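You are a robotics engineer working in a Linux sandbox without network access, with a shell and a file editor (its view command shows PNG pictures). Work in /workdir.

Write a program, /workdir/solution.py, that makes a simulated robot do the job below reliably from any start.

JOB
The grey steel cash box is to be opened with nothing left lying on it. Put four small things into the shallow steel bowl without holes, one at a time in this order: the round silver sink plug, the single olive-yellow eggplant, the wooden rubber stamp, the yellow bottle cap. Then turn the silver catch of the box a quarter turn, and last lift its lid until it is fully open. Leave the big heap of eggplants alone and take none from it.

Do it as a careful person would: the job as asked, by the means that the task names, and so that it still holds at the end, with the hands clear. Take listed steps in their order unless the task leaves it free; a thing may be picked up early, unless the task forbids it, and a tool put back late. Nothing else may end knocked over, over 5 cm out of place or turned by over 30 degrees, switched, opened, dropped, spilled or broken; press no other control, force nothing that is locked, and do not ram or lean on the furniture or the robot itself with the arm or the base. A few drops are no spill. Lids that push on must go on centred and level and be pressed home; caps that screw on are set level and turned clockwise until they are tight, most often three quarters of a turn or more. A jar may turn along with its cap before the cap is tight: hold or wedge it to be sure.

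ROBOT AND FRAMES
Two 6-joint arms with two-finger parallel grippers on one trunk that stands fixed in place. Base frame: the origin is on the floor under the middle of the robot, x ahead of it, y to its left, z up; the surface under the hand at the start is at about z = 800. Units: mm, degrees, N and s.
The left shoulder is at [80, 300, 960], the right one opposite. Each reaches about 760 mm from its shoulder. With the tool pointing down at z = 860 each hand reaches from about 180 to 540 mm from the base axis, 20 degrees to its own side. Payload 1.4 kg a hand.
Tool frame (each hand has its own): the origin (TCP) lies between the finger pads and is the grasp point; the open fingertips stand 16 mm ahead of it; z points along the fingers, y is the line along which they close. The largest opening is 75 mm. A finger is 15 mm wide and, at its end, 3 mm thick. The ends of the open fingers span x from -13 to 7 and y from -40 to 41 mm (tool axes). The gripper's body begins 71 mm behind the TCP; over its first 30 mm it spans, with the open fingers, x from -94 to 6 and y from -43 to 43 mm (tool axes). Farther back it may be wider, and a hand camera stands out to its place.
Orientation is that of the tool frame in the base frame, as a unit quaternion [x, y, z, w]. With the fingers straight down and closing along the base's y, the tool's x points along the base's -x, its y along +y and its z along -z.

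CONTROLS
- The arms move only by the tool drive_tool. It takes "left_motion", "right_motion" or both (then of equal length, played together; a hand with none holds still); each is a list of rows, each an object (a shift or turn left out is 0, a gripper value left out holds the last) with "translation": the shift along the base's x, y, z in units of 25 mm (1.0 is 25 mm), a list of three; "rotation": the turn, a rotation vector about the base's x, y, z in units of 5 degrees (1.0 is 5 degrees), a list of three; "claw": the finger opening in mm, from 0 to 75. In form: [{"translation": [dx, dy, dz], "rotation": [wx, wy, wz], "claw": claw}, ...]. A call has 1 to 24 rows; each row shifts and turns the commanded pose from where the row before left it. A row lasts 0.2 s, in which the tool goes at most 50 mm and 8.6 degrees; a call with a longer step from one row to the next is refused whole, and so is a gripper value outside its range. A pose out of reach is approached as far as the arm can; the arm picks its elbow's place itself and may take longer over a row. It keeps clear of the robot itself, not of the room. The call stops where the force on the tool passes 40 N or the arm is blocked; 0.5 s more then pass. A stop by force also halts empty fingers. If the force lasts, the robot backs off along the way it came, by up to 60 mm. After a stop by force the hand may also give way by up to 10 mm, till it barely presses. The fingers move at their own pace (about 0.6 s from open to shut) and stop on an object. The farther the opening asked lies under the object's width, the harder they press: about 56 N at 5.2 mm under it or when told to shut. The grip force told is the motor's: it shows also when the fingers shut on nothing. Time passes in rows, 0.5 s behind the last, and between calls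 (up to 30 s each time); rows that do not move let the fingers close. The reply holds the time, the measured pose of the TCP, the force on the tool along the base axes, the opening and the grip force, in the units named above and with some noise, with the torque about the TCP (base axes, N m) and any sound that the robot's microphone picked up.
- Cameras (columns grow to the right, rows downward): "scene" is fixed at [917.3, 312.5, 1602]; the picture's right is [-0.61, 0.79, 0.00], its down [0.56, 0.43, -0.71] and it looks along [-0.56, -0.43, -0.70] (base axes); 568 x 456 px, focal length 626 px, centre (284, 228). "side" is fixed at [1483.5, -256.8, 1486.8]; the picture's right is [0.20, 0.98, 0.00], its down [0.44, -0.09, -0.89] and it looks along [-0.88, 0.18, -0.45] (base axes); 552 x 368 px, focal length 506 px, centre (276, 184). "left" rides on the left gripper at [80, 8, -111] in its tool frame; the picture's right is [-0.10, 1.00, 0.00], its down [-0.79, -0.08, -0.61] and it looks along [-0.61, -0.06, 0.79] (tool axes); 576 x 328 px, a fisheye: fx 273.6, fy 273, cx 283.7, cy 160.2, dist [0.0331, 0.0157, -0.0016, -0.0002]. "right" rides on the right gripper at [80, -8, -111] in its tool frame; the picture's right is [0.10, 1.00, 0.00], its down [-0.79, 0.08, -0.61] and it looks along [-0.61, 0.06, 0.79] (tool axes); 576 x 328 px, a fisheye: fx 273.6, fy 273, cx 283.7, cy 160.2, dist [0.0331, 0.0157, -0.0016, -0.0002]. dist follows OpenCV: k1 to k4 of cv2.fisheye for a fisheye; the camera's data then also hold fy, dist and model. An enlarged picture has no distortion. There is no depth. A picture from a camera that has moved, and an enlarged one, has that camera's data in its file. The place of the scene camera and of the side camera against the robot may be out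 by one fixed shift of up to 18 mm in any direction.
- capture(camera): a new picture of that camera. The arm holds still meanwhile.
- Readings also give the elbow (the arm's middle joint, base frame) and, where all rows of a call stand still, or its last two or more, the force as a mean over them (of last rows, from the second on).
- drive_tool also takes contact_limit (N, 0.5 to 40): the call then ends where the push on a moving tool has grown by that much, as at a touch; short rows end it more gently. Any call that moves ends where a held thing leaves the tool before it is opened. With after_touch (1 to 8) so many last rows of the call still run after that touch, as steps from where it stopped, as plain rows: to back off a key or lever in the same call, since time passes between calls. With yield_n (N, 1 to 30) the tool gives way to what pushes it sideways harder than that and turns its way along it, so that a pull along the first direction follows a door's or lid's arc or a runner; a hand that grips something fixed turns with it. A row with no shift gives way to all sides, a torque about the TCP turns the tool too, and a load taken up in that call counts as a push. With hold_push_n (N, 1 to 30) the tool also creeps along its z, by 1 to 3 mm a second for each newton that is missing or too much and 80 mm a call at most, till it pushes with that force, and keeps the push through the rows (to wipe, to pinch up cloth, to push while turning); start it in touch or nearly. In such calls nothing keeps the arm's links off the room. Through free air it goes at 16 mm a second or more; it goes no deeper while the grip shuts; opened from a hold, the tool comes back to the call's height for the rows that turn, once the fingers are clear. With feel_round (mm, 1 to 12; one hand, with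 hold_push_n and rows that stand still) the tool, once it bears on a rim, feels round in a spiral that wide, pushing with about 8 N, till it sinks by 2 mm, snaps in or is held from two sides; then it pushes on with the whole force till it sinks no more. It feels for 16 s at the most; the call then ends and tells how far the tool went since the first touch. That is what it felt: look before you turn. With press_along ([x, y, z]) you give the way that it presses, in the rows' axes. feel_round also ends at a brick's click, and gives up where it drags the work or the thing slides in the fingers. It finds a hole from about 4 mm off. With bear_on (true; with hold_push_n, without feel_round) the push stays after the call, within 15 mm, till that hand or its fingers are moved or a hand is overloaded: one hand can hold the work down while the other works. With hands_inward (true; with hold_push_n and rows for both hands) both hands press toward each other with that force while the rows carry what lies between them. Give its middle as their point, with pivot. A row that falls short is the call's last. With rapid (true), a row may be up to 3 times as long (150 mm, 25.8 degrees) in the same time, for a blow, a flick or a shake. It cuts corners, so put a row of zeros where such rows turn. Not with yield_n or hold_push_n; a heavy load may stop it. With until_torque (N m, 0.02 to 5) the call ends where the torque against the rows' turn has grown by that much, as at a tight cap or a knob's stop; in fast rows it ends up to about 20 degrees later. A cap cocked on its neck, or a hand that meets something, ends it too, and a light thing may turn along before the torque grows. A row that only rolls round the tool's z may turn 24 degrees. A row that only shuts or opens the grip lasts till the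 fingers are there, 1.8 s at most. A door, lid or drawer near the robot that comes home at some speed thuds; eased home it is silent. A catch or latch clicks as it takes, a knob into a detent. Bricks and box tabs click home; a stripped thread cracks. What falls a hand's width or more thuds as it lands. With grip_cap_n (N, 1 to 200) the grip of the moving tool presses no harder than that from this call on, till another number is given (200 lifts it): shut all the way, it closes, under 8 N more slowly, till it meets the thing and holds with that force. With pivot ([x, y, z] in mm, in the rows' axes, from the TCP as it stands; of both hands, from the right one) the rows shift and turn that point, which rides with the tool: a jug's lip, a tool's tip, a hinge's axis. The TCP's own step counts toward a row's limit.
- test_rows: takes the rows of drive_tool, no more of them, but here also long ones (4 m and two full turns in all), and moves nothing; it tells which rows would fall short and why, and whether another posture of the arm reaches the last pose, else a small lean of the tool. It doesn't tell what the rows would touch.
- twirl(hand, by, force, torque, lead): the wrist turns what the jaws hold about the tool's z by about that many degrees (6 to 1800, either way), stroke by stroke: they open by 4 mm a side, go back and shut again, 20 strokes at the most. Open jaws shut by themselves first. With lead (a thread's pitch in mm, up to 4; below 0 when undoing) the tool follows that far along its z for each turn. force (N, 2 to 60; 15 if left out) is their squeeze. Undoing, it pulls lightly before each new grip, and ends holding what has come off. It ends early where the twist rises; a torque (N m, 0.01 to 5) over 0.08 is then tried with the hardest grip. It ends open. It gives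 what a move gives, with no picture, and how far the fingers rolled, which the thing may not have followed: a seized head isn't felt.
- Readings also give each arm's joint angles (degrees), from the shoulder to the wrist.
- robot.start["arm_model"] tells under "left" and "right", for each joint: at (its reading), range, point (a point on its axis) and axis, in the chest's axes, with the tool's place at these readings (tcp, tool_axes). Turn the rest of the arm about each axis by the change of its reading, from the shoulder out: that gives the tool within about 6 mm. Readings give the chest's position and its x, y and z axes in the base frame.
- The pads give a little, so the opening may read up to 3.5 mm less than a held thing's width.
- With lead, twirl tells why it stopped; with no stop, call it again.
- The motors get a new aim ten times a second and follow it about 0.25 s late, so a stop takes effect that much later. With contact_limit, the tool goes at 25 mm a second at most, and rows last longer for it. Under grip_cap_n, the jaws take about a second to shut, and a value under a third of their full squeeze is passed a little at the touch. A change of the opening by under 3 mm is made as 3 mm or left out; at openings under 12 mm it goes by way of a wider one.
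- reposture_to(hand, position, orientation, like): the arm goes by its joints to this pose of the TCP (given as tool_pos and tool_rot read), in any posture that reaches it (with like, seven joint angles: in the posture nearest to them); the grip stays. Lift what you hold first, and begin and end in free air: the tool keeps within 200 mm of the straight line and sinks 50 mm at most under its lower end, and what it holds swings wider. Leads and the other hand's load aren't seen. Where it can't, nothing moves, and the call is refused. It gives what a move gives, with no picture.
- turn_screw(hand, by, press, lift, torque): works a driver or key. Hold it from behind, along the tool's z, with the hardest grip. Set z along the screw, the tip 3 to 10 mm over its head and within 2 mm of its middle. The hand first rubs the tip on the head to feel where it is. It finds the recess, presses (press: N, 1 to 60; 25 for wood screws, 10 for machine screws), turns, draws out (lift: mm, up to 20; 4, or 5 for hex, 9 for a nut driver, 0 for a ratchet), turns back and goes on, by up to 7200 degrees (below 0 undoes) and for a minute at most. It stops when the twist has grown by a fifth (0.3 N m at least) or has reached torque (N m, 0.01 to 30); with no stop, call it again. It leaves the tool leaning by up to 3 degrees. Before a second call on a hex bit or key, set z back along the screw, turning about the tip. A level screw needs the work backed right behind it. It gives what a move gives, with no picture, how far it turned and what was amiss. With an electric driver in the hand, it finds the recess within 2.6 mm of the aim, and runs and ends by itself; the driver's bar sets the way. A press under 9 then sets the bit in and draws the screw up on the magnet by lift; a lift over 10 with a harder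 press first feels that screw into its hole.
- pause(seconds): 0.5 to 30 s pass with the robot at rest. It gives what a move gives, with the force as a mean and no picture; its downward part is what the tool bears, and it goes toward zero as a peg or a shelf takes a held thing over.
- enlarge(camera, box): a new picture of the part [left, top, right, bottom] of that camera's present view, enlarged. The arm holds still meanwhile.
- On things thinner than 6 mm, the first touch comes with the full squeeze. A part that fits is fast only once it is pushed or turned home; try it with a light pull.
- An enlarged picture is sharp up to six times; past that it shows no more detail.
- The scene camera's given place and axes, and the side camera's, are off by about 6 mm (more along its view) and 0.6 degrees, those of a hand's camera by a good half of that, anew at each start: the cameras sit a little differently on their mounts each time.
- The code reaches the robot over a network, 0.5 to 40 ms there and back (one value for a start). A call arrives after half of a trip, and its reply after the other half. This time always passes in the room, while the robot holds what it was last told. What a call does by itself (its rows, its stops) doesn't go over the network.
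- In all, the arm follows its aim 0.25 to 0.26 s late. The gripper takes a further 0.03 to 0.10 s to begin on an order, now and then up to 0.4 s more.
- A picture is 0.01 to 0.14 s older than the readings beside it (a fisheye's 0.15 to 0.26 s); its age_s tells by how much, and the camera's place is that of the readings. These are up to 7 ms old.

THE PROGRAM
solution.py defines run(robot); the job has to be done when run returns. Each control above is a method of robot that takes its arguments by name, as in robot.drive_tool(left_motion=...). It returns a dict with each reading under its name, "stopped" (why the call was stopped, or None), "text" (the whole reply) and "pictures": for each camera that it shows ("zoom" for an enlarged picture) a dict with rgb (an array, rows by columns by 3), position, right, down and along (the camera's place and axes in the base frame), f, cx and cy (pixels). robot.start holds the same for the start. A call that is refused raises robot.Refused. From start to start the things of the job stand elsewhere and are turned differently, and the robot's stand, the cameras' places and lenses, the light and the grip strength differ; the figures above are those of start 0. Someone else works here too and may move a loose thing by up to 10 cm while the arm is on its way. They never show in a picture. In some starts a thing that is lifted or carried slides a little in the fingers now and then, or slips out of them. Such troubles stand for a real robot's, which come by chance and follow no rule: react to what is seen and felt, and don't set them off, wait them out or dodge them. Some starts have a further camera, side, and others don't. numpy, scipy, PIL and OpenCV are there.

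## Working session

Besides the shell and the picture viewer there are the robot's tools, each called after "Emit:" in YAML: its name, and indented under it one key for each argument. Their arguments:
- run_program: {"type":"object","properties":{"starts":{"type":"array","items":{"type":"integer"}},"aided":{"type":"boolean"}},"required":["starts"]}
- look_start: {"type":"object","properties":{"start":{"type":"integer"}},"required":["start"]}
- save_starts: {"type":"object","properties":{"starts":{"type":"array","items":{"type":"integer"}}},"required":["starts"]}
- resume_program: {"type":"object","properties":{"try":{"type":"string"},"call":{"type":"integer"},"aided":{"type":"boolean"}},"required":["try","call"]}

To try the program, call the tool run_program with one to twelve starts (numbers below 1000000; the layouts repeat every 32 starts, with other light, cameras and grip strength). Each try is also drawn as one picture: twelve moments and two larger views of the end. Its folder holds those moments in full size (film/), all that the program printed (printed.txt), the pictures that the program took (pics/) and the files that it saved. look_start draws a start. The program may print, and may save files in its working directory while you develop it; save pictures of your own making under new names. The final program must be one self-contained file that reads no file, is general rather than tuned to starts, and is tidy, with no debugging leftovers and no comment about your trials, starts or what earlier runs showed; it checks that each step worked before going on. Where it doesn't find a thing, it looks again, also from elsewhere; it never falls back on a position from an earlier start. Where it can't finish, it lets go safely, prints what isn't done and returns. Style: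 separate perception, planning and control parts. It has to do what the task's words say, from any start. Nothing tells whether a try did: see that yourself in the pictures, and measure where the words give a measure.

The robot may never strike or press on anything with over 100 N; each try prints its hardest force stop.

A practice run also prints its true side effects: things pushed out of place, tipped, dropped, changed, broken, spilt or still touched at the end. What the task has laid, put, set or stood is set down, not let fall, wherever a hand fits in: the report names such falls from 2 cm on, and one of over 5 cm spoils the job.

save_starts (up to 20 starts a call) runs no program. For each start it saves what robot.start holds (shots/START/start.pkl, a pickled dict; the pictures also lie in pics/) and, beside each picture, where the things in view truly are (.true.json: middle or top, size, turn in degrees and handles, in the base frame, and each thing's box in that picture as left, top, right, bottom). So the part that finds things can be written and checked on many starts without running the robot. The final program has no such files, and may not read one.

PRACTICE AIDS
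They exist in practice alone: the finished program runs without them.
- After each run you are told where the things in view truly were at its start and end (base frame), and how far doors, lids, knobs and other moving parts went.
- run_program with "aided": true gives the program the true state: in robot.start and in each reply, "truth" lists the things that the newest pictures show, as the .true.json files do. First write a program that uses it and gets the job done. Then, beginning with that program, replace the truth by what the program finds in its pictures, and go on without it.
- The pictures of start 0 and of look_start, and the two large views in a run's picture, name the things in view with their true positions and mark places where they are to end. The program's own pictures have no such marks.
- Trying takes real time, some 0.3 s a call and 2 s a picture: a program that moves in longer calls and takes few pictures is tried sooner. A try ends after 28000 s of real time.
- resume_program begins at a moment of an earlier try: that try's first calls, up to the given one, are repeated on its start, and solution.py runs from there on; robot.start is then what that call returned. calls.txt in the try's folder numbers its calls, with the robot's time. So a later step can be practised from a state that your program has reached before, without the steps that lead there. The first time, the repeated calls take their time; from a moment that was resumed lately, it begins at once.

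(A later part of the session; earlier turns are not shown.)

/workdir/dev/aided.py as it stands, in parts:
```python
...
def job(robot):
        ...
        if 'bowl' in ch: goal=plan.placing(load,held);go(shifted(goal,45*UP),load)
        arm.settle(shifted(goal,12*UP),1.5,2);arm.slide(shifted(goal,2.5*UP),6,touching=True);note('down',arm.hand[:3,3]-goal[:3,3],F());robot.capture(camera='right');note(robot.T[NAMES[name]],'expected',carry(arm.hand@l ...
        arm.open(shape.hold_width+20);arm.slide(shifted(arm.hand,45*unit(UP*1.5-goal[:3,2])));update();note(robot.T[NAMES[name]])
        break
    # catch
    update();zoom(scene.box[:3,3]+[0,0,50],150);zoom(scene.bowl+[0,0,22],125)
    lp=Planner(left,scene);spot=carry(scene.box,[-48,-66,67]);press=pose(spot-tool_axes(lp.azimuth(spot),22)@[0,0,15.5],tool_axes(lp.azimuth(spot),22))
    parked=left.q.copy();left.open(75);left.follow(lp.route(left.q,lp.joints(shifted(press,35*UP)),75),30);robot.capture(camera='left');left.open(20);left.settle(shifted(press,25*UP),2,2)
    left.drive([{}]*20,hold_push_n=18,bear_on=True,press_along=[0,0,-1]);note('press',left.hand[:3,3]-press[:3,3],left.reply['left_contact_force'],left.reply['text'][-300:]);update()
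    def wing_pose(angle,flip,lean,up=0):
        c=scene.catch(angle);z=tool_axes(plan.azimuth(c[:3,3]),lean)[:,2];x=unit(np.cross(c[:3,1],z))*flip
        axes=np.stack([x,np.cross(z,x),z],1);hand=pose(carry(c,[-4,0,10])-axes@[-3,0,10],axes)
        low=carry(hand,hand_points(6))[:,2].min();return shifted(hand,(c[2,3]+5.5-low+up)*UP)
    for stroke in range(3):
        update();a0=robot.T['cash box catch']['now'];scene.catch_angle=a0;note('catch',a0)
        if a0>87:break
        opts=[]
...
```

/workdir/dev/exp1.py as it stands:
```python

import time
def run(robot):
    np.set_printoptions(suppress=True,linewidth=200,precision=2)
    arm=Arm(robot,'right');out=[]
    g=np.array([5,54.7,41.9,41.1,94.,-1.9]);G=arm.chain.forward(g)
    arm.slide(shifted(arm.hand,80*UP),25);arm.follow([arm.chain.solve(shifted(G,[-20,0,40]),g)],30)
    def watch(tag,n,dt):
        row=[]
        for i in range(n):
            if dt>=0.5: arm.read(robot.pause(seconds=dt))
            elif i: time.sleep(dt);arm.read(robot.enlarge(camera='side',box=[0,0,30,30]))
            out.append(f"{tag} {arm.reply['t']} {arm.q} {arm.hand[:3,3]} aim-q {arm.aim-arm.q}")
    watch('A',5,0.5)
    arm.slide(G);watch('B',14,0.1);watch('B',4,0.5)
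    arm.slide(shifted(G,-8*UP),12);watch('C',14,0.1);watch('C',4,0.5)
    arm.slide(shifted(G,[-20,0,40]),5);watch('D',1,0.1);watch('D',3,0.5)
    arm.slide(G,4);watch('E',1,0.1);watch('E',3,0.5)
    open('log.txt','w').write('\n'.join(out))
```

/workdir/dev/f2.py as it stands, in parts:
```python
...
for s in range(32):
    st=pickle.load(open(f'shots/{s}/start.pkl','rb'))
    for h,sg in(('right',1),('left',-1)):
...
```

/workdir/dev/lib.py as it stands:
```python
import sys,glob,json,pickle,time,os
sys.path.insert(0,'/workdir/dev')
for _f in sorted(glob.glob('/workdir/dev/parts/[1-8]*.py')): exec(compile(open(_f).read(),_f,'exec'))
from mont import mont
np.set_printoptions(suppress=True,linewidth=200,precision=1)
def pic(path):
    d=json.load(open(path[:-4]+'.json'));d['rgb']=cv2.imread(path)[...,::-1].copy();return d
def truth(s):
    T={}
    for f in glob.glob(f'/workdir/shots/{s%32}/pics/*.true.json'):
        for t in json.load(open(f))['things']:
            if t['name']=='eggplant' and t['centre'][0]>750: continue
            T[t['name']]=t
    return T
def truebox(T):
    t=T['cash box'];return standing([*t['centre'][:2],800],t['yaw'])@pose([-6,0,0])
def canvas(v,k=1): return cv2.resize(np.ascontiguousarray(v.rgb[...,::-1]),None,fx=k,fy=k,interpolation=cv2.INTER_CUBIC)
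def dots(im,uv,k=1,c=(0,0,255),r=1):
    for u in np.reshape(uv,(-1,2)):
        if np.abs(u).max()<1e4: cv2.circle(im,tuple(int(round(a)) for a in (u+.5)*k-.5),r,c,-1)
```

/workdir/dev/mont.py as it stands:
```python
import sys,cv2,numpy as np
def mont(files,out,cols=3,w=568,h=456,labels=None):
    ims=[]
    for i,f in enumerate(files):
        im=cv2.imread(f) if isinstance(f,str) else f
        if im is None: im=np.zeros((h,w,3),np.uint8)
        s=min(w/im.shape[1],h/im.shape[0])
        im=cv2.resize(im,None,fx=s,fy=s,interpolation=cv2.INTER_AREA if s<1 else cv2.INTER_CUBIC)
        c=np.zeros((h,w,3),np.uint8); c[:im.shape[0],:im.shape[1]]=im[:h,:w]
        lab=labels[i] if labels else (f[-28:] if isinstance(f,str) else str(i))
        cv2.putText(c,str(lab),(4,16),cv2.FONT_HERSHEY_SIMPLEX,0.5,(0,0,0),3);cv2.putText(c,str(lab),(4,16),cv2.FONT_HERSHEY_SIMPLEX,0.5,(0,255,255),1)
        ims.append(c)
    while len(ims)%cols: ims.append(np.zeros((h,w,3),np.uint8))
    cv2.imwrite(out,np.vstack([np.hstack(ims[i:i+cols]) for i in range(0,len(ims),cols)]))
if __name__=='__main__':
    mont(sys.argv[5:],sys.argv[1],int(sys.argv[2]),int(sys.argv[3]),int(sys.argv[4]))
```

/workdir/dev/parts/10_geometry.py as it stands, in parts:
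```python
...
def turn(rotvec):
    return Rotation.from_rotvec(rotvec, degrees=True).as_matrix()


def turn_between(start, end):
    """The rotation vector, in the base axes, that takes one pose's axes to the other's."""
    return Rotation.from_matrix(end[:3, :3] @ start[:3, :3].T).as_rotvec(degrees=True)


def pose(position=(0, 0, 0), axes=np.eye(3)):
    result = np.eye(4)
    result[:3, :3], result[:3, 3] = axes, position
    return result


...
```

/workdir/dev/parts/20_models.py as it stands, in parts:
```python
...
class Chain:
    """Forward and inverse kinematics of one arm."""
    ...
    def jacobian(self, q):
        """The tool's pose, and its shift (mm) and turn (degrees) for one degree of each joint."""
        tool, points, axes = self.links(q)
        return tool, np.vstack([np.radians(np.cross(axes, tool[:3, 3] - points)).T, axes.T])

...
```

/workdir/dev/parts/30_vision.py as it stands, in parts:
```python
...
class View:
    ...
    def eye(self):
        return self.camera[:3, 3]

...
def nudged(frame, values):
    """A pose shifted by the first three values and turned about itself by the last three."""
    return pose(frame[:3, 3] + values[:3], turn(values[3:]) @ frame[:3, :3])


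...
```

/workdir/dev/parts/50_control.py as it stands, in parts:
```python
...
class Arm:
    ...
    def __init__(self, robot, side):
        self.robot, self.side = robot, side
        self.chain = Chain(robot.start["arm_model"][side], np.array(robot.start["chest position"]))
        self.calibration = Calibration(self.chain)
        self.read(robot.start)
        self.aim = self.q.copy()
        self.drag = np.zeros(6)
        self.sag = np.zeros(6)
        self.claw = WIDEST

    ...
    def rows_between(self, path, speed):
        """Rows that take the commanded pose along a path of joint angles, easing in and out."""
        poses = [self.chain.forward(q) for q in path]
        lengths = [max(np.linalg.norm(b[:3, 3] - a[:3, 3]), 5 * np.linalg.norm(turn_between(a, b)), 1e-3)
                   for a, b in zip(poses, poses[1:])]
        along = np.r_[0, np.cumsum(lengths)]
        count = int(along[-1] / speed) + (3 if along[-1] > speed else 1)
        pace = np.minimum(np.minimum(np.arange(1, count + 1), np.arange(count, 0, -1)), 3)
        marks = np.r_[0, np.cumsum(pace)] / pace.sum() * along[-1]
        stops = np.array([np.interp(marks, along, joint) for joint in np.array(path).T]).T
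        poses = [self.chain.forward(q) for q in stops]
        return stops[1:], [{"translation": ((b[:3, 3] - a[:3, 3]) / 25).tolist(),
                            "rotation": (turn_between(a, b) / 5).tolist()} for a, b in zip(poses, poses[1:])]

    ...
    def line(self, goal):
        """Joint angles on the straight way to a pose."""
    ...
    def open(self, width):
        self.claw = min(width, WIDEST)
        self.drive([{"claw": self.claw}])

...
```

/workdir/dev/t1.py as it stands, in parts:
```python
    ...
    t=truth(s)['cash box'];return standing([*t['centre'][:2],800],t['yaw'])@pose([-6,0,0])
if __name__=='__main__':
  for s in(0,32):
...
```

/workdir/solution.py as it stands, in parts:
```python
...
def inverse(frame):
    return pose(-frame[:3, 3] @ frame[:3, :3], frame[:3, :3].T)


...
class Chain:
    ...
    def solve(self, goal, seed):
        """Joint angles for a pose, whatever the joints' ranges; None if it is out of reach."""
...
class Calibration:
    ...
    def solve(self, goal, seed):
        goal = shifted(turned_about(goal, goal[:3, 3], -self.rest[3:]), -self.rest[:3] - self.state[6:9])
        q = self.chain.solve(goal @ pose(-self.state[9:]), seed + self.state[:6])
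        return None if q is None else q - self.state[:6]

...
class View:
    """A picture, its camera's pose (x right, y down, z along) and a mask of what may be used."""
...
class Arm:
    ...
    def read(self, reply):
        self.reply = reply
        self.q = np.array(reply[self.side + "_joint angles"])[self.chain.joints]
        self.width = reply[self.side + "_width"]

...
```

```bash
cd /workdir; python3 - <<'E'
import pickle
L=pickle.load(open('runs/006_start1/calls.pkl','rb'))
seen=set()
for n,kw,r,T in L:
    if n not in seen: seen.add(n);print(n,list(r.keys()));print(r['text'][:300].replace('\n',' | '))
E
cat runs/006_start1/pics/0*_right.json | head -c 900
```

```text
capture ['stopped', 'text', 'taken', 'truth']
taken
drive_tool ['stopped', 'text', 't', 'left_tool_pos', 'left_tool_rot', 'left_contact_force', 'left_moment', 'left_width', 'left_grip_force', 'left_joint angles', 'left_elbow', 'right_tool_pos', 'right_tool_rot', 'right_contact_force', 'right_moment', 'right_width', 'right_grip_force', 'right_joint angles', 'right_elbow', "left joints allow a turn about the tool's z of", 'chest position', 'chest axes', 'truth']
t: 2.0 | left_tool_pos: [356.3, 300.0, 975.3] | left_tool_rot: [0.0, 1.0, -0.004, -0.001] | left_contact_force: [2.1, -0.5, -0.3] | left_moment: [0.02, -0.04, 0.01] | left_width: 75.0 | left_grip_force: 0.0 | left_joint angles: [-0.2, 15.1, 0.0, 88.6, 76.5, 89.5, -0.2] | left_elbow: [149.1, 300.0, 1215.1] | right_too
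enlarge ['stopped', 'text', '2.22 times; it has an f, cx and cy of its own', 'truth']
2.22 times; it has an f, cx and cy of its own
{"position": [316.1, -310.2, 994.2], "right": [-0.1006, 0.9949, -0.0067], "down": [0.7847, 0.0834, 0.6143], "along": [0.6117, 0.0565, -0.789], "f": 273.6, "cx": 283.7, "cy": 160.2, "fy": 273.0, "dist": [0.0331, 0.0157, -0.0016, -0.0002], "model": "fisheye", "age_s": 0.194}{"position": [299.6, -121.3, 1014.7], "right": [-0.6751, 0.7376, -0.0137], "down": [0.4035, 0.3847, 0.8301], "along": [0.6176, 0.555, -0.5573], "f": 273.6, "cx": 283.7, "cy": 160.2, "fy": 273.0, "dist": [0.0331, 0.0157, -0.0016, -0.0002], "model": "fisheye", "age_s": 0.184}{"position": [359.7, -167.9, 990.4], "right": [-0.9101, 0.3976, -0.1165], "down": [0.0971, 0.4782, 0.8729], "along": [0.4027, 0.7832, -0.4738], "f": 273.6, "cx": 283.7, "cy": 160.2, "fy": 273.0, "dist": [0.0331, 0.0157, -0.0016, -0.0002], "model": "fisheye", "age_s": 0.178}{"position": [369.8, -85.4, 1028.8], "right": [-0.6815, 0.7261, -0.0909], "down
```

```bash
cd /workdir; python3 - <<'E'
s=open('dev/exp1.py').read()
s=s.replace("elif i: time.sleep(dt);arm.read(robot.enlarge(camera='side',box=[0,0,30,30]))","elif i: time.sleep(dt);arm.q=arm.chain.solve(View(robot.capture(camera='right')['pictures']['right']).camera@inverse(M),arm.q)")
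s=s.replace("out=[]\n","out=[];M=inverse(arm.hand)@View(robot.start['pictures']['right']).camera\n")
open('dev/exp1.py','w').write(s)
E
cat dev/parts/[1-5]*.py dev/exp1.py > solution.py
```

```text
(no output)
```

Emit:
run_program:
  starts: [1]
  aided: true

```text
start 1: the program ran to its end; ended at 36 s after 51 calls; force stops 0; side effects: none; picture: runs/011_start1/film.png
truly, at the start (base frame, mm): plug middle [461.0, -22.0, 880.0], turned -1.0 degrees; scale bowl middle [575.0, -255.0, 822.0], turned -145.0 degrees; eggplant middle [487.0, 96.0, 894.0], turned -121.0 degrees; rubber stamp middle [555.0, 52.0, 906.0], turned -120.0 degrees; lid middle [442.0, 46.0, 873.0], turned -90.0 degrees; cash box catch middle [507.0, -68.0, 873.0], turned to 0.0 degrees (shut 0.0, open 90.0); cash box lid middle [489.0, 28.0, 865.0], turned to -0.0 degrees (shut 0.0, open 100.0); cash box middle [487.0, 24.0, 834.0], turned -120.0 degrees
truly, at the end (base frame, mm): plug middle [461.0, -22.0, 880.0], turned -1.0 degrees; scale bowl middle [575.0, -255.0, 822.0], turned -145.0 degrees; eggplant middle [487.0, 96.0, 894.0], turned -121.0 degrees; rubber stamp middle [555.0, 52.0, 906.0], turned -120.0 degrees; lid middle [442.0, 46.0, 873.0], turned -90.0 degrees; cash box catch middle [507.0, -68.0, 873.0], turned to 0.0 degrees (shut 0.0, open 90.0); cash box lid middle [489.0, 28.0, 865.0], turned to -0.0 degrees (shut 0.0, open 100.0); cash box middle [487.0, 24.0, 834.0], turned -120.0 degrees; weathered board middle [848.0, -477.0, 808.0], turned -95.0 degrees; pink rag middle [965.0, -379.0, 809.0], its own corners [[898.0, -343.0, 801.0], [903.0, -437.0, 801.0], [1048.0, -404.0, 801.0], [1036.0, -311.0, 801.0]], 46% lying open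; eggplant middle [984.0, -231.0, 818.0], turned -106.0 degrees; eggplant middle [1042.0, -265.0, 823.0], turned 99.0 degrees; started bag middle [1037.0, -157.0, 813.0], its own corners [[1148.0, -71.0, 819.0], [1053.0, -19.0, 842.0], [942.0, -246.0, 822.0], [1024.0, -288.0, 808.0]], 88% lying open; eggplant middle [1014.0, -480.0, 819.0], turned 11.0 degrees; eggplant middle [1079.0, -310.0, 820.0], turned 22.0 degrees; eggplant middle [1071.0, -253.0, 821.0], turned -49.0 degrees
truly, parts that move: cash box catch turns from 0 (shut) to 90 (open) degrees: 0 at the start, 0 to 0 on the way, 0 at the end; cash box lid turns from 0 (shut) to 100 (open) degrees: -0 at the start, -0 to -0 on the way, -0 at the end
```

```bash
cd /workdir; cat runs/011_start1/log.txt | sed 's/  */ /g'
```

```text
A 5.7 [ 5.2 48. 44.9 44. 94. -1.9] [ 654.44 -259.09 978.85] aim-q [ 0.21 1.02 -1.55 0.77 0.31 -0.16]
A 6.7 [ 5.2 48. 44.9 44. 94. -1.9] [ 654.44 -259.09 978.85] aim-q [ 0.21 1.02 -1.55 0.77 0.31 -0.16]
A 7.7 [ 5.2 48. 44.9 44. 94. -1.9] [ 654.44 -259.09 978.85] aim-q [ 0.21 1.02 -1.55 0.77 0.31 -0.16]
A 8.7 [ 5.2 48. 44.9 44. 94. -1.9] [ 654.44 -259.09 978.85] aim-q [ 0.21 1.02 -1.55 0.77 0.31 -0.16]
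A 9.7 [ 5.2 48. 44.9 44. 94. -1.9] [ 654.44 -259.09 978.85] aim-q [ 0.21 1.02 -1.55 0.77 0.31 -0.16]
B 11.4 [ 4.9 54.6 41.8 41.4 94. -1.9] [ 672.77 -260.64 937.87] aim-q [-0.13 1.11 -1.24 0.37 0.31 -0.25]
B 11.4 [ 4.93 54.13 42.51 41.21 93.96 -1.95] [ 671.44 -260.39 938.42] aim-q [-0.15 1.58 -1.96 0.56 0.35 -0.2 ]
B 11.4 [ 4.93 54.13 42.51 41.21 93.96 -1.95] [ 671.44 -260.39 938.42] aim-q [-0.15 1.58 -1.96 0.56 0.35 -0.2 ]
B 11.4 [ 4.93 54.13 42.51 41.21 93.96 -1.95] [ 671.44 -260.39 938.42] aim-q [-0.15 1.58 -1.96 0.56 0.35 -0.2 ]
B 11.4 [ 4.93 54.13 42.51 41.21 93.96 -1.95] [ 671.44 -260.39 938.42] aim-q [-0.15 1.58 -1.96 0.56 0.35 -0.2 ]
B 11.4 [ 4.93 54.13 42.51 41.21 93.96 -1.95] [ 671.44 -260.39 938.42] aim-q [-0.15 1.58 -1.96 0.56 0.35 -0.2 ]
B 11.4 [ 4.93 54.13 42.51 41.21 93.96 -1.95] [ 671.44 -260.39 938.42] aim-q [-0.15 1.58 -1.96 0.56 0.35 -0.2 ]
B 11.4 [ 4.93 54.16 42.46 41.22 93.96 -1.95] [ 671.54 -260.4 938.44] aim-q [-0.15 1.55 -1.91 0.55 0.35 -0.2 ]
B 11.4 [ 4.93 54.16 42.46 41.22 93.96 -1.95] [ 671.54 -260.4 938.44] aim-q [-0.15 1.55 -1.91 0.55 0.35 -0.2 ]
B 11.4 [ 4.93 54.16 42.46 41.22 93.96 -1.95] [ 671.54 -260.4 938.44] aim-q [-0.15 1.55 -1.91 0.55 0.35 -0.2 ]
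B 11.4 [ 4.93 54.16 42.46 41.22 93.96 -1.95] [ 671.54 -260.4 938.44] aim-q [-0.15 1.55 -1.91 0.55 0.35 -0.2 ]
B 11.4 [ 4.93 54.16 42.46 41.22 93.96 -1.95] [ 671.54 -260.4 938.44] aim-q [-0.15 1.55 -1.91 0.55 0.35 -0.2 ]
B 11.4 [ 4.93 54.16 42.46 41.22 93.96 -1.95] [ 671.54 -260.4 938.44] aim-q [-0.15 1.55 -1.91 0.55 0.35 -0.2 ]
B 11.4 [ 4.93 54.16 42.46 41.22 93.96 -1.95] [ 671.54 -260.4 938.44] aim-q [-0.15 1.55 -1.91 0.55 0.35 -0.2 ]
B 13.9 [ 4.9 54.6 41.8 41.4 94. -1.9] [ 672.77 -260.64 937.87] aim-q [-0.13 1.11 -1.24 0.37 0.31 -0.25]
B 14.9 [ 4.9 54.6 41.8 41.4 94. -1.9] [ 672.77 -260.64 937.87] aim-q [-0.13 1.11 -1.24 0.37 0.31 -0.25]
B 15.9 [ 4.9 54.6 41.8 41.4 94. -1.9] [ 672.77 -260.64 937.87] aim-q [-0.13 1.11 -1.24 0.37 0.31 -0.25]
B 16.9 [ 4.9 54.6 41.8 41.4 94. -1.9] [ 672.77 -260.64 937.87] aim-q [-0.13 1.11 -1.24 0.37 0.31 -0.25]
C 17.8 [ 5.1 54.7 43.9 39.6 94.1 -1.9] [ 672.51 -258.81 926.99] aim-q [ 0.05 -0.36 0.28 -0.28 0.21 -0.25]
C 17.8 [ 5.14 54.41 44.57 39.42 94.1 -1.9 ] [ 671.16 -258.45 925.97] aim-q [ 0.01 -0.08 -0.39 -0.1 0.21 -0.25]
C 17.8 [ 5.14 54.43 44.56 39.42 94.1 -1.9 ] [ 671.15 -258.45 925.82] aim-q [ 0. -0.09 -0.38 -0.1 0.21 -0.25]
C 17.8 [ 5.15 54.4 44.62 39.4 94.1 -1.9 ] [ 671.05 -258.45 925.81] aim-q [ 0. -0.06 -0.44 -0.08 0.21 -0.25]
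C 17.8 [ 5.14 54.4 44.64 39.38 94.1 -1.9 ] [ 671.05 -258.46 925.7 ] aim-q [ 0. -0.06 -0.46 -0.06 0.21 -0.26]
C 17.8 [ 5.14 54.4 44.64 39.38 94.1 -1.9 ] [ 671.05 -258.46 925.7 ] aim-q [ 0. -0.06 -0.46 -0.06 0.21 -0.26]
C 17.8 [ 5.14 54.4 44.64 39.38 94.1 -1.9 ] [ 671.05 -258.46 925.7 ] aim-q [ 0. -0.06 -0.46 -0.06 0.21 -0.26]
C 17.8 [ 5.14 54.4 44.64 39.38 94.1 -1.9 ] [ 671.05 -258.46 925.7 ] aim-q [ 0. -0.06 -0.46 -0.06 0.21 -0.26]
C 17.8 [ 5.14 54.4 44.64 39.38 94.1 -1.9 ] [ 671.05 -258.46 925.7 ] aim-q [ 0. -0.06 -0.46 -0.06 0.21 -0.26]
C 17.8 [ 5.14 54.4 44.64 39.38 94.1 -1.9 ] [ 671.05 -258.46 925.7 ] aim-q [ 0. -0.06 -0.46 -0.06 0.21 -0.26]
C 17.8 [ 5.14 54.4 44.64 39.38 94.1 -1.9 ] [ 671.05 -258.46 925.7 ] aim-q [ 0. -0.06 -0.46 -0.06 0.21 -0.26]
C 17.8 [ 5.14 54.4 44.64 39.38 94.1 -1.9 ] [ 671.05 -258.46 925.7 ] aim-q [ 0. -0.06 -0.46 -0.06 0.21 -0.26]
C 17.8 [ 5.14 54.4 44.64 39.38 94.1 -1.9 ] [ 671.05 -258.46 925.7 ] aim-q [ 0. -0.06 -0.46 -0.06 0.21 -0.26]
C 17.8 [ 5.14 54.4 44.64 39.38 94.1 -1.9 ] [ 671.05 -258.46 925.7 ] aim-q [ 0. -0.06 -0.46 -0.06 0.21 -0.26]
C 20.3 [ 5.1 54.8 44.1 39.5 94.1 -1.9] [ 672.17 -258.84 924.86] aim-q [ 0.05 -0.46 0.08 -0.18 0.21 -0.25]
C 21.3 [ 5.1 54.8 44.1 39.5 94.1 -1.9] [ 672.17 -258.84 924.86] aim-q [ 0.05 -0.46 0.08 -0.18 0.21 -0.25]
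C 22.3 [ 5.1 54.8 44.1 39.5 94.1 -1.9] [ 672.17 -258.84 924.86] aim-q [ 0.05 -0.46 0.08 -0.18 0.21 -0.25]
C 23.3 [ 5.1 54.8 44.1 39.5 94.1 -1.9] [ 672.17 -258.84 924.86] aim-q [ 0.05 -0.46 0.08 -0.18 0.21 -0.25]
D 26.7 [ 5.2 49.2 43.5 45.1 94.2 -1.5] [ 654.69 -259.34 973.53] aim-q [ 0.21 -0.78 -0.68 0.85 0.14 0.03]
D 27.7 [ 5.2 49.2 43.6 45.1 94.2 -1.5] [ 654.41 -259.36 972.88] aim-q [ 0.21 -0.78 -0.78 0.85 0.14 0.03]
D 28.7 [ 5.2 49.1 43.6 45.1 94.2 -1.5] [ 654.39 -259.36 973.88] aim-q [ 0.21 -0.68 -0.78 0.85 0.14 0.03]
D 29.7 [ 5.2 49.1 43.6 45.1 94.2 -1.5] [ 654.39 -259.36 973.88] aim-q [ 0.21 -0.68 -0.78 0.85 0.14 0.03]
E 33.2 [ 4.8 54.3 41.6 41.5 93.8 -1.9] [ 673.17 -261.1 942.04] aim-q [-0.03 0.72 -0.38 -0.39 -0.22 -0.51]
E 34.2 [ 4.8 54.3 41.6 41.5 93.8 -1.9] [ 673.17 -261.1 942.04] aim-q [-0.03 0.72 -0.38 -0.39 -0.22 -0.51]
E 35.2 [ 4.8 54.3 41.6 41.5 93.8 -1.9] [ 673.17 -261.1 942.04] aim-q [-0.03 0.72 -0.38 -0.39 -0.22 -0.51]
E 36.2 [ 4.8 54.3 41.5 41.5 93.8 -1.9] [ 673.47 -261.08 942.71] aim-q [-0.03 0.72 -0.28 -0.39 -0.22 -0.51]
```

```bash
cd /workdir; cat > dev/fr.py <<'E'
exec(open('/workdir/dev/lib.py').read())
from scipy.optimize import least_squares
import matplotlib;matplotlib.use('Agg');import matplotlib.pyplot as plt
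def tool(r,h='right'):return pose(r[h+'_tool_pos'],Rotation.from_quat(r[h+'_tool_rot']).as_matrix())
def load(d,s):
    st=pickle.load(open(f'shots/{s}/start.pkl','rb'));ch=Chain(st['arm_model']['right'],np.array(st['chest position']))
    L=pickle.load(open(d+'/calls.pkl','rb'));R=np.eye(3);p=np.zeros(3);D=[]
    for n,kw,r,T in L:
        if n!='drive_tool':continue
        if 'hold_push_n' in kw: break
        for x in kw.get('right_motion',[]):
            p=p+25*np.array(x.get('translation',[0,0,0]));R=turn(5*np.array(x.get('rotation',[0,0,0])))@R
        if 'right_motion' not in kw: continue
        q=ch.solve(tool(r),np.array(r['right_joint angles'])[ch.joints]);J=ch.jacobian(q)[1]
        tau=np.degrees(J[:3].T)@np.array(r['right_contact_force'])/1000+J[3:].T@np.array(r['right_moment'])
        D.append((p.copy(),R.copy(),q,tau,r['right_width']))
    return st,ch,D
if __name__=='__main__':
  fig,ax=plt.subplots(3,6,figsize=(20,10))
  for k,s in enumerate((3,5,28)):
    st,ch,D=load(f'runs/007_start{s}',s);T0=tool(st)
    def dev(x):
        C=nudged(T0,x);return np.array([ch.solve(pose(C[:3,3]+p,R@C[:3,:3]),q)-q for p,R,q,t,w in D])
    tau=np.array([d[3] for d in D]);Q=np.array([d[2] for d in D])
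    def res(x):
        d=dev(x);out=[]
        for j in range(6):
            A=np.c_[tau[:,j],np.ones(len(d))];out.append(d[:,j]-A@np.linalg.lstsq(A,d[:,j],rcond=None)[0])
        return np.r_[np.concatenate(out),x*0.02]
    x=least_squares(res,np.zeros(6),diff_step=None,x_scale=1,jac='2-point',max_nfev=8).x if 0 else np.zeros(6)
    for it in range(3):
        r0=res(x);Jm=np.stack([(res(x+0.3*e)-r0)/0.3 for e in np.eye(6)],1);x=x-np.linalg.lstsq(Jm,r0,rcond=None)[0]
    d=dev(x);print(s,x,nudged(T0,x)[:3,3],T0[:3,3])
    for j in range(6):
        ax[k,j].scatter(tau[:,j],d[:,j],c=Q[:,2],s=12);A=np.c_[tau[:,j],np.ones(len(d))];c=np.linalg.lstsq(A,d[:,j],rcond=None)[0];ax[k,j].set_title(f'J{j+1} {c.round(2)} sd {np.std(d[:,j]-A@c):.2f}');ax[k,j].grid()
  plt.tight_layout();plt.savefig('v/a.png',dpi=75)
E
python3 dev/fr.py
```

```text
Traceback (most recent call last):
  File "/workdir/dev/fr.py", line 3, in <module>
    import matplotlib;matplotlib.use('Agg');import matplotlib.pyplot as plt
    ^^^^^^^^^^^^^^^^^
ModuleNotFoundError: No module named 'matplotlib'
```

View /workdir/v/a.png

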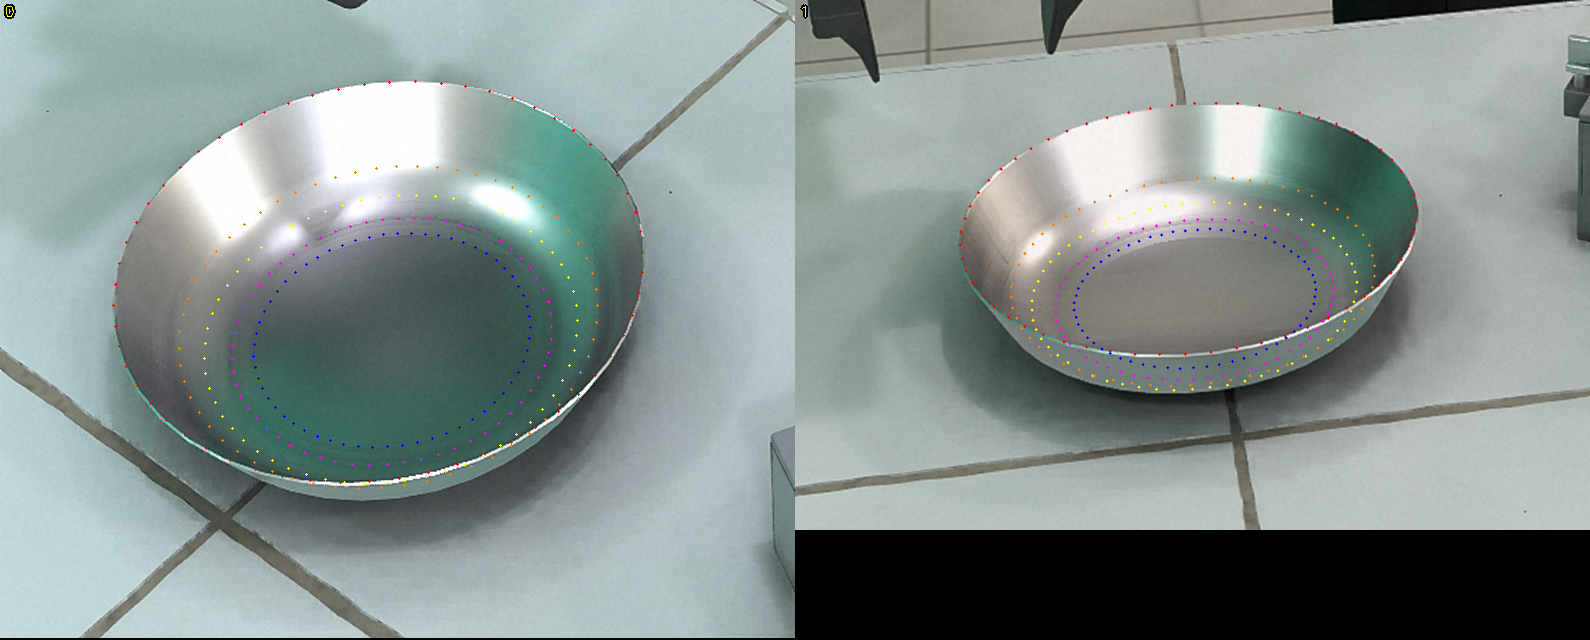

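```bash
cd /workdir; cat >> dev/lib.py <<'E'
def scatter(x,y,c=None,title='',w=260,h=220):
    im=np.full((h,w,3),255,np.uint8);x=np.asarray(x);y=np.asarray(y);mx=np.abs(x).max()*1.05;my=np.abs(y).max()*1.05
    cv2.line(im,(w//2,0),(w//2,h),(200,200,200));cv2.line(im,(0,h//2),(w,h//2),(200,200,200));cv2.rectangle(im,(0,0),(w-1,h-1),(0,0,0))
    cc=np.zeros(len(x)) if c is None else (np.asarray(c)-np.min(c))/(np.ptp(c)+1e-9)
    for a,b,k in zip(x,y,cc):cv2.circle(im,(int(w/2+a/mx*w/2),int(h/2-b/my*h/2)),2,(int(255*k),0,int(255-255*k)),-1)
    cv2.putText(im,f'x{mx:.2f} y{my:.2f} '+title,(3,h-6),0,0.4,(0,0,0));return im
E
python3 - <<'E'
s=open('/workdir/dev/fr.py').read()
s=s.replace("import matplotlib;matplotlib.use('Agg');import matplotlib.pyplot as plt\n","").replace("fig,ax=plt.subplots(3,6,figsize=(20,10))","ims=[]")
a=s.index("        ax[k,j].scatter")
s=s[:a]+"        A=np.c_[tau[:,j],np.ones(len(d))];c=np.linalg.lstsq(A,d[:,j],rcond=None)[0];ims.append(scatter(tau[:,j],d[:,j],Q[:,2],f'{c[0]:.2f} {c[1]:.2f} sd {np.std(d[:,j]-A@c):.2f}'))\n  mont(ims,'v/a.png',6,260,220)\n"
open('/workdir/dev/fr.py','w').write(s)
E
python3 dev/fr.py
```

```text
3 [-0.8  1.4 -2.4  0.4  0.   0.2] [ 396.5 -298.5  882.1] [ 397.3 -299.9  884.5]
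5 [ 2.7 -0.7  1.5  0.1 -0.4 -1.5] [ 399.7 -300.2  885.9] [ 397.  -299.5  884.4]
28 [-2.4  0.4  3.1 -0.8 -0.1 -2. ] [ 396.1 -302.9  887.9] [ 398.5 -303.3  884.8]
```

View /workdir/v/a.png

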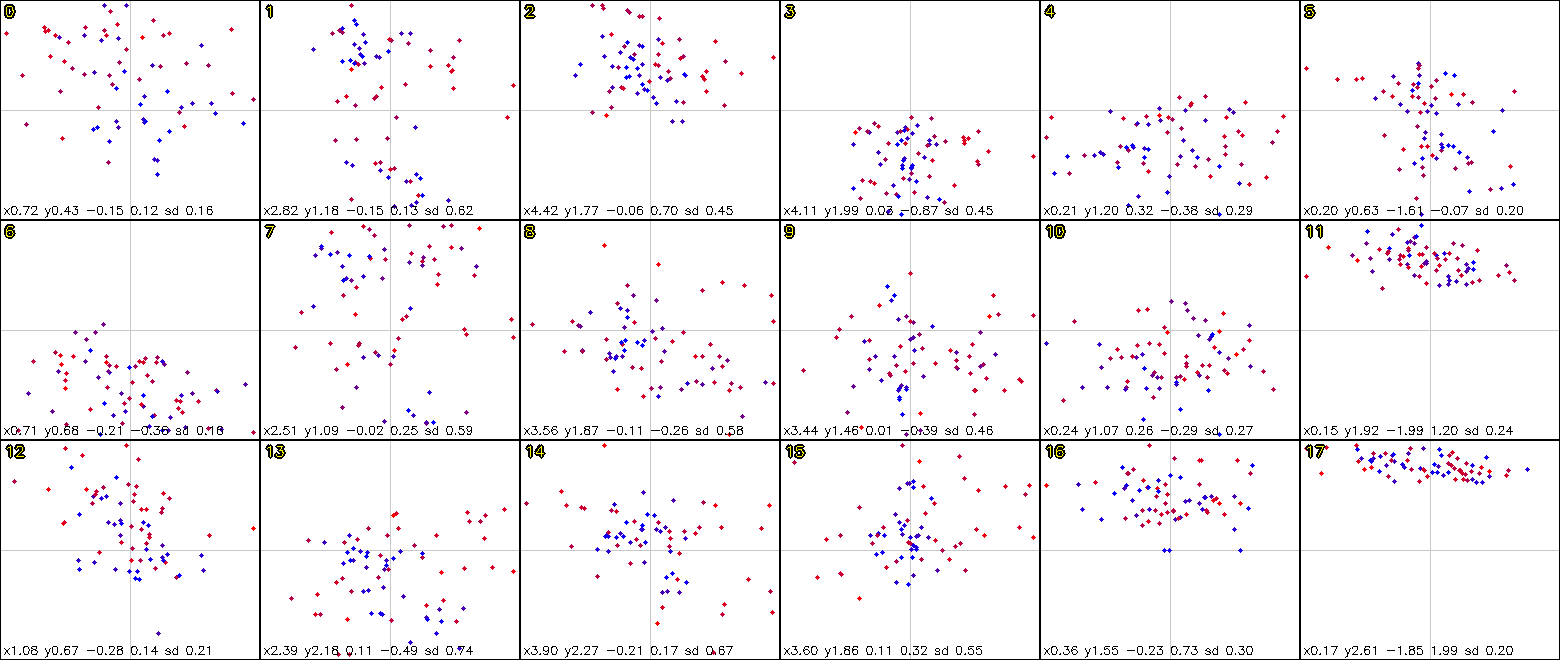

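```bash
cd /workdir; cat > /tmp/f2.py <<'E'
exec(open('/workdir/dev/fr.py').read().split("if __name__")[0].replace("D.append((p.copy(),R.copy(),q,tau,r['right_width']))","D.append((p.copy(),R.copy(),q,np.r_[r['right_contact_force'],r['right_moment']],J))"))
np.set_printoptions(precision=2)
ims=[]
for s in (3,5,28):
    st,ch,D=load(f'runs/007_start{s}',s);T0=tool(st)
    def dev(x):
        C=nudged(T0,x);return np.array([ch.solve(pose(C[:3,3]+p,R@C[:3,:3]),q)-q for p,R,q,t,w in D])
    W=np.array([d[3] for d in D]);Js=np.array([np.vstack([np.degrees(d[4][:3])/1000,d[4][3:]]) for d in D])
    d0=dev(np.zeros(6));dd=np.stack([(dev(0.5*e)-d0)/0.5 for e in np.eye(6)],-1)
    for name,M in (('full',np.linalg.inv(Js.transpose(0,2,1))[:,:3]),('pinv',np.linalg.pinv(Js[:,:3].transpose(0,2,1)))):
        def res(p):
            d=d0+dd@p[:6];return np.r_[(np.einsum('nij,nj->ni',M,d*p[6:12]+p[12:18])-W[:,:3]).ravel(),p[:6]*.2,p[12:18]*2]
        o=least_squares(res,np.r_[np.zeros(6),-np.ones(6),np.zeros(6)]);print(s,name,o.x,'rms',res(o.x)[:-12].reshape(-1,3).std(0),W[:,:3].std(0))
        if name=='full':
            d=d0+dd@o.x[:6];Q=np.array([x[2] for x in D]);dq=np.diff(Q,axis=0)
            for j in range(6): ims.append(scatter(np.clip(dq[:,j],-3,3),d[1:,j],Q[1:,2]))
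mont(ims,'v/a.png',6,260,220)
E
python3 /tmp/f2.py
```

```text
3 full [  1.05   0.43   4.38  -1.86  -0.55 -14.08  -0.43  -0.63  -0.09  -0.23  -0.15  -0.02   0.02  -0.11   0.06   0.15   0.19  -0.01] rms [2.95 2.25 1.24] [3.75 2.96 1.79]
3 pinv [  2.91   1.53   1.86  -4.6   -0.81 -24.3   -0.79  -1.03  -2.24  -0.58  -0.24  -0.47   0.16   0.12  -1.02  -0.3   -0.18   0.  ] rms [3.03 2.41 1.53] [3.75 2.96 1.79]
5 full [-1.63 -3.36  6.43  0.05  0.55 -6.42 -0.26 -0.82 -0.1   0.41  0.16 -0.1   0.12 -0.13  0.18 -0.38  0.1   0.19] rms [3.36 2.72 1.61] [4.23 3.62 1.68]
5 pinv [-6.37 -2.64  1.78  1.75  2.21  0.5  -0.6  -0.87 -1.89 -1.21 -0.28  4.05  0.06 -1.25  0.13  0.92 -0.5  -0.02] rms [3.47 2.96 1.58] [4.23 3.62 1.68]
28 full [-14.58  -4.07  14.1   -1.51   0.9    1.25  -0.08  -0.7   -0.06  -0.08   0.1   -0.06  -0.04  -1.6    0.56   0.68  -0.07   0.04] rms [3.14 2.7  1.54] [4.08 3.68 1.96]
28 pinv [-7.13 -2.37  0.87 -2.89  1.71 -4.38 -0.31 -0.74 -2.14 -0.68  0.12  0.4   0.14 -0.69 -0.49  0.26  0.12 -0.01] rms [3.41 3.05 1.68] [4.08 3.68 1.96]
```

View /workdir/v/a.png

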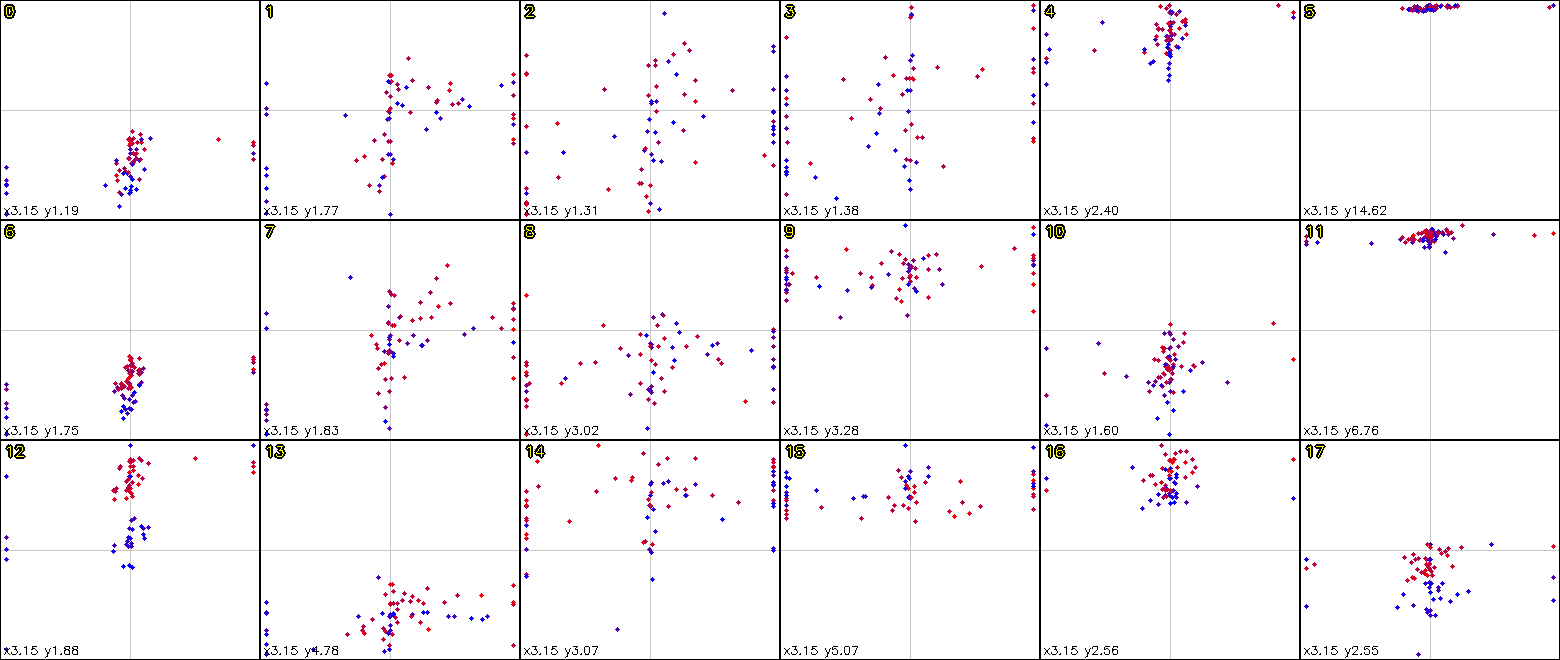

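```bash
cd /workdir; cat > /tmp/f3.py <<'E'
exec(open('/workdir/dev/fr.py').read().split("if __name__")[0].replace("D.append((p.copy(),R.copy(),q,tau,r['right_width']))","D.append((p.copy(),R.copy(),q,r['t'],len(kw['right_motion'])))"))
np.set_printoptions(precision=2,formatter={'float':lambda x:f'{x:5.2f}'})
for dd,s,t0,t1 in (('006_start1',1,72,104),('007_start5',5,78,92)):
    st,ch,D=load(f'runs/{dd}',s);C=tool(st)
    A=np.array([ch.solve(pose(C[:3,3]+p,R@C[:3,:3]),q) for p,R,q,t,w in D]);Q=np.array([d[2] for d in D])
    for i in range(1,len(D)):
        if t0<D[i][3]<t1: print(D[i][3],D[i][4],'da',(A[i]-A[i-1])[:5],'dq',(Q[i]-Q[i-1])[:5],'d',(A[i]-Q[i])[:5],'el',round(Q[i][2]))
    print()
E
python3 /tmp/f3.py
```

```text
73.6 8 da [ 0.25 -6.63 -1.57  6.23  0.25] dq [ 0.25 -4.77 -1.41  6.06  0.25] d [-0.01 -1.24 -0.40  0.26  0.04] el 63
75.4 1 da [ 0.00  0.00 -0.00  0.00  0.00] dq [-0.04 -0.38 -0.01  0.02 -0.11] d [ 0.03 -0.86 -0.40  0.24  0.15] el 63
79.0 15 da [29.04  1.01 -19.97 10.11 -0.67] dq [28.81  1.12 -21.16 11.20 -0.43] d [ 0.26 -0.97  0.79 -0.85 -0.09] el 42
79.7 1 da [ 0.00 -0.00  0.01 -0.01  0.00] dq [ 0.04 -0.15  0.30 -0.25  0.05] d [ 0.22 -0.83  0.49 -0.61 -0.14] el 42
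81.3 1 da [-0.00  0.01 -0.01  0.01  0.00] dq [ 0.10 -0.07 -0.12 -0.04 -0.26] d [ 0.13 -0.75  0.60 -0.57  0.12] el 42
83.1 6 da [ 0.11  5.36 -1.12 -3.81  0.44] dq [ 0.05  3.89 -0.11 -4.24  0.36] d [ 0.19  0.72 -0.41 -0.14  0.20] el 42
83.9 1 da [-0.35  0.58 -0.18  1.58 -0.78] dq [-0.25  0.19  0.08  0.52 -0.54] d [ 0.09  1.10 -0.66  0.92 -0.04] el 42
85.2 4 da [ 0.45  2.25 -0.73 -2.13  0.73] dq [ 0.37  2.18 -0.48 -1.70  0.57] d [ 0.17  1.18 -0.91  0.49  0.12] el 42
86.0 1 da [-0.40  0.21 -0.46  1.52 -0.57] dq [-0.29  0.83 -1.32  1.84 -0.46] d [ 0.06  0.56 -0.05  0.17  0.01] el 40
86.8 1 da [ 0.35 -2.00  2.36 -2.35  0.32] dq [ 0.18 -0.30  2.39 -1.81  0.17] d [ 0.23 -1.14 -0.08 -0.36  0.17] el 43
89.7 3 da [ 0.00  0.00 -0.00  0.00  0.00] dq [ 0.04 -0.53  0.42 -0.56 -0.00] d [ 0.19 -0.61 -0.51  0.20  0.17] el 43
91.2 5 da [ 0.10  2.60 -10.78  8.40 -0.00] dq [ 0.00  1.44 -10.34  8.41  0.02] d [ 0.28  0.55 -0.95  0.19  0.15] el 33
95.2 15 da [-31.34 -28.38 58.91 -29.08 12.41] dq [-30.89 -26.28 56.98 -27.90 12.07] d [-0.16 -1.55  0.99 -0.99  0.50] el 90
97.0 6 da [-0.03  2.16  5.97 -7.55  0.22] dq [-0.11  0.25  6.47 -7.66  0.34] d [-0.07  0.35  0.49 -0.88  0.37] el 96
97.7 1 da [ 0.28  0.75 -1.41  0.25 -0.74] dq [ 0.11  0.64 -0.27 -0.01 -0.40] d [ 0.10  0.47 -0.65 -0.62  0.02] el 96
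99.2 5 da [-0.09  1.04  1.84 -2.01  0.77] dq [-0.09  1.02  1.25 -2.41  0.25] d [ 0.10  0.48 -0.06 -0.22  0.54] el 97
100.1 1 da [-0.00 -0.00 -0.00  0.00 -0.00] dq [ 0.04 -0.01 -0.03  0.05  0.03] d [ 0.06  0.49 -0.02 -0.27  0.52] el 97
102.0 7 da [ 0.81 -7.04 -2.03  7.64  0.44] dq [ 0.57 -5.63 -1.63  7.13  0.48] d [ 0.29 -0.92 -0.42  0.25  0.48] el 96
103.9 1 da [ 0.00 -0.00  0.00 -0.00  0.00] dq [-0.02 -0.09  0.09 -0.13 -0.11] d [ 0.32 -0.83 -0.52  0.38  0.59] el 96

78.4 17 da [30.79  2.98 -23.63 10.06 -0.07] dq [30.38  0.98 -22.57 10.31 -0.24] d [ 0.22  0.87 -0.53 -0.31 -0.05] el 53
79.1 1 da [-0.00  0.00 -0.00  0.00 -0.00] dq [ 0.05 -0.01 -0.03  0.04  0.04] d [ 0.17  0.88 -0.50 -0.35 -0.09] el 53
80.7 1 da [-0.00 -0.00  0.00 -0.00  0.00] dq [ 0.01  0.04  0.11 -0.44  0.01] d [ 0.17  0.84 -0.61  0.09 -0.10] el 53
82.4 6 da [-0.53  6.34 -3.44 -1.64  0.73] dq [-0.21  6.41 -3.84 -1.19  0.56] d [-0.16  0.77 -0.21 -0.36  0.07] el 50
83.1 1 da [ 0.42 -1.25  1.56 -0.13 -0.88] dq [ 0.20 -0.10  0.19 -0.01 -0.51] d [ 0.06 -0.38  1.15 -0.47 -0.31] el 50
84.4 4 da [-0.49  3.61 -2.51 -0.84 -0.02] dq [-0.21  2.70 -1.32 -0.32 -0.27] d [-0.22  0.54 -0.04 -1.00 -0.06] el 48
85.7 4 da [ 0.44 -0.73 -0.43 -0.23  0.84] dq [ 0.23  0.04 -0.70 -0.93  0.34] d [-0.00 -0.24  0.24 -0.30  0.44] el 48
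87.0 4 da [-0.50 -0.56  1.43  1.28 -0.10] dq [-0.27 -0.28  1.67  0.65  0.27] d [-0.24 -0.52 -0.01  0.33  0.07] el 49
90.0 3 da [-0.00 -0.00  0.00  0.00  0.00] dq [-0.03 -0.02  0.13  0.45  0.06] d [-0.21 -0.50 -0.13 -0.11  0.01] el 50
91.5 5 da [-0.00  1.61 -8.11  7.10 -0.00] dq [-0.10  0.75 -7.84  7.08 -0.07] d [-0.11  0.36 -0.41 -0.10  0.08] el 42
```

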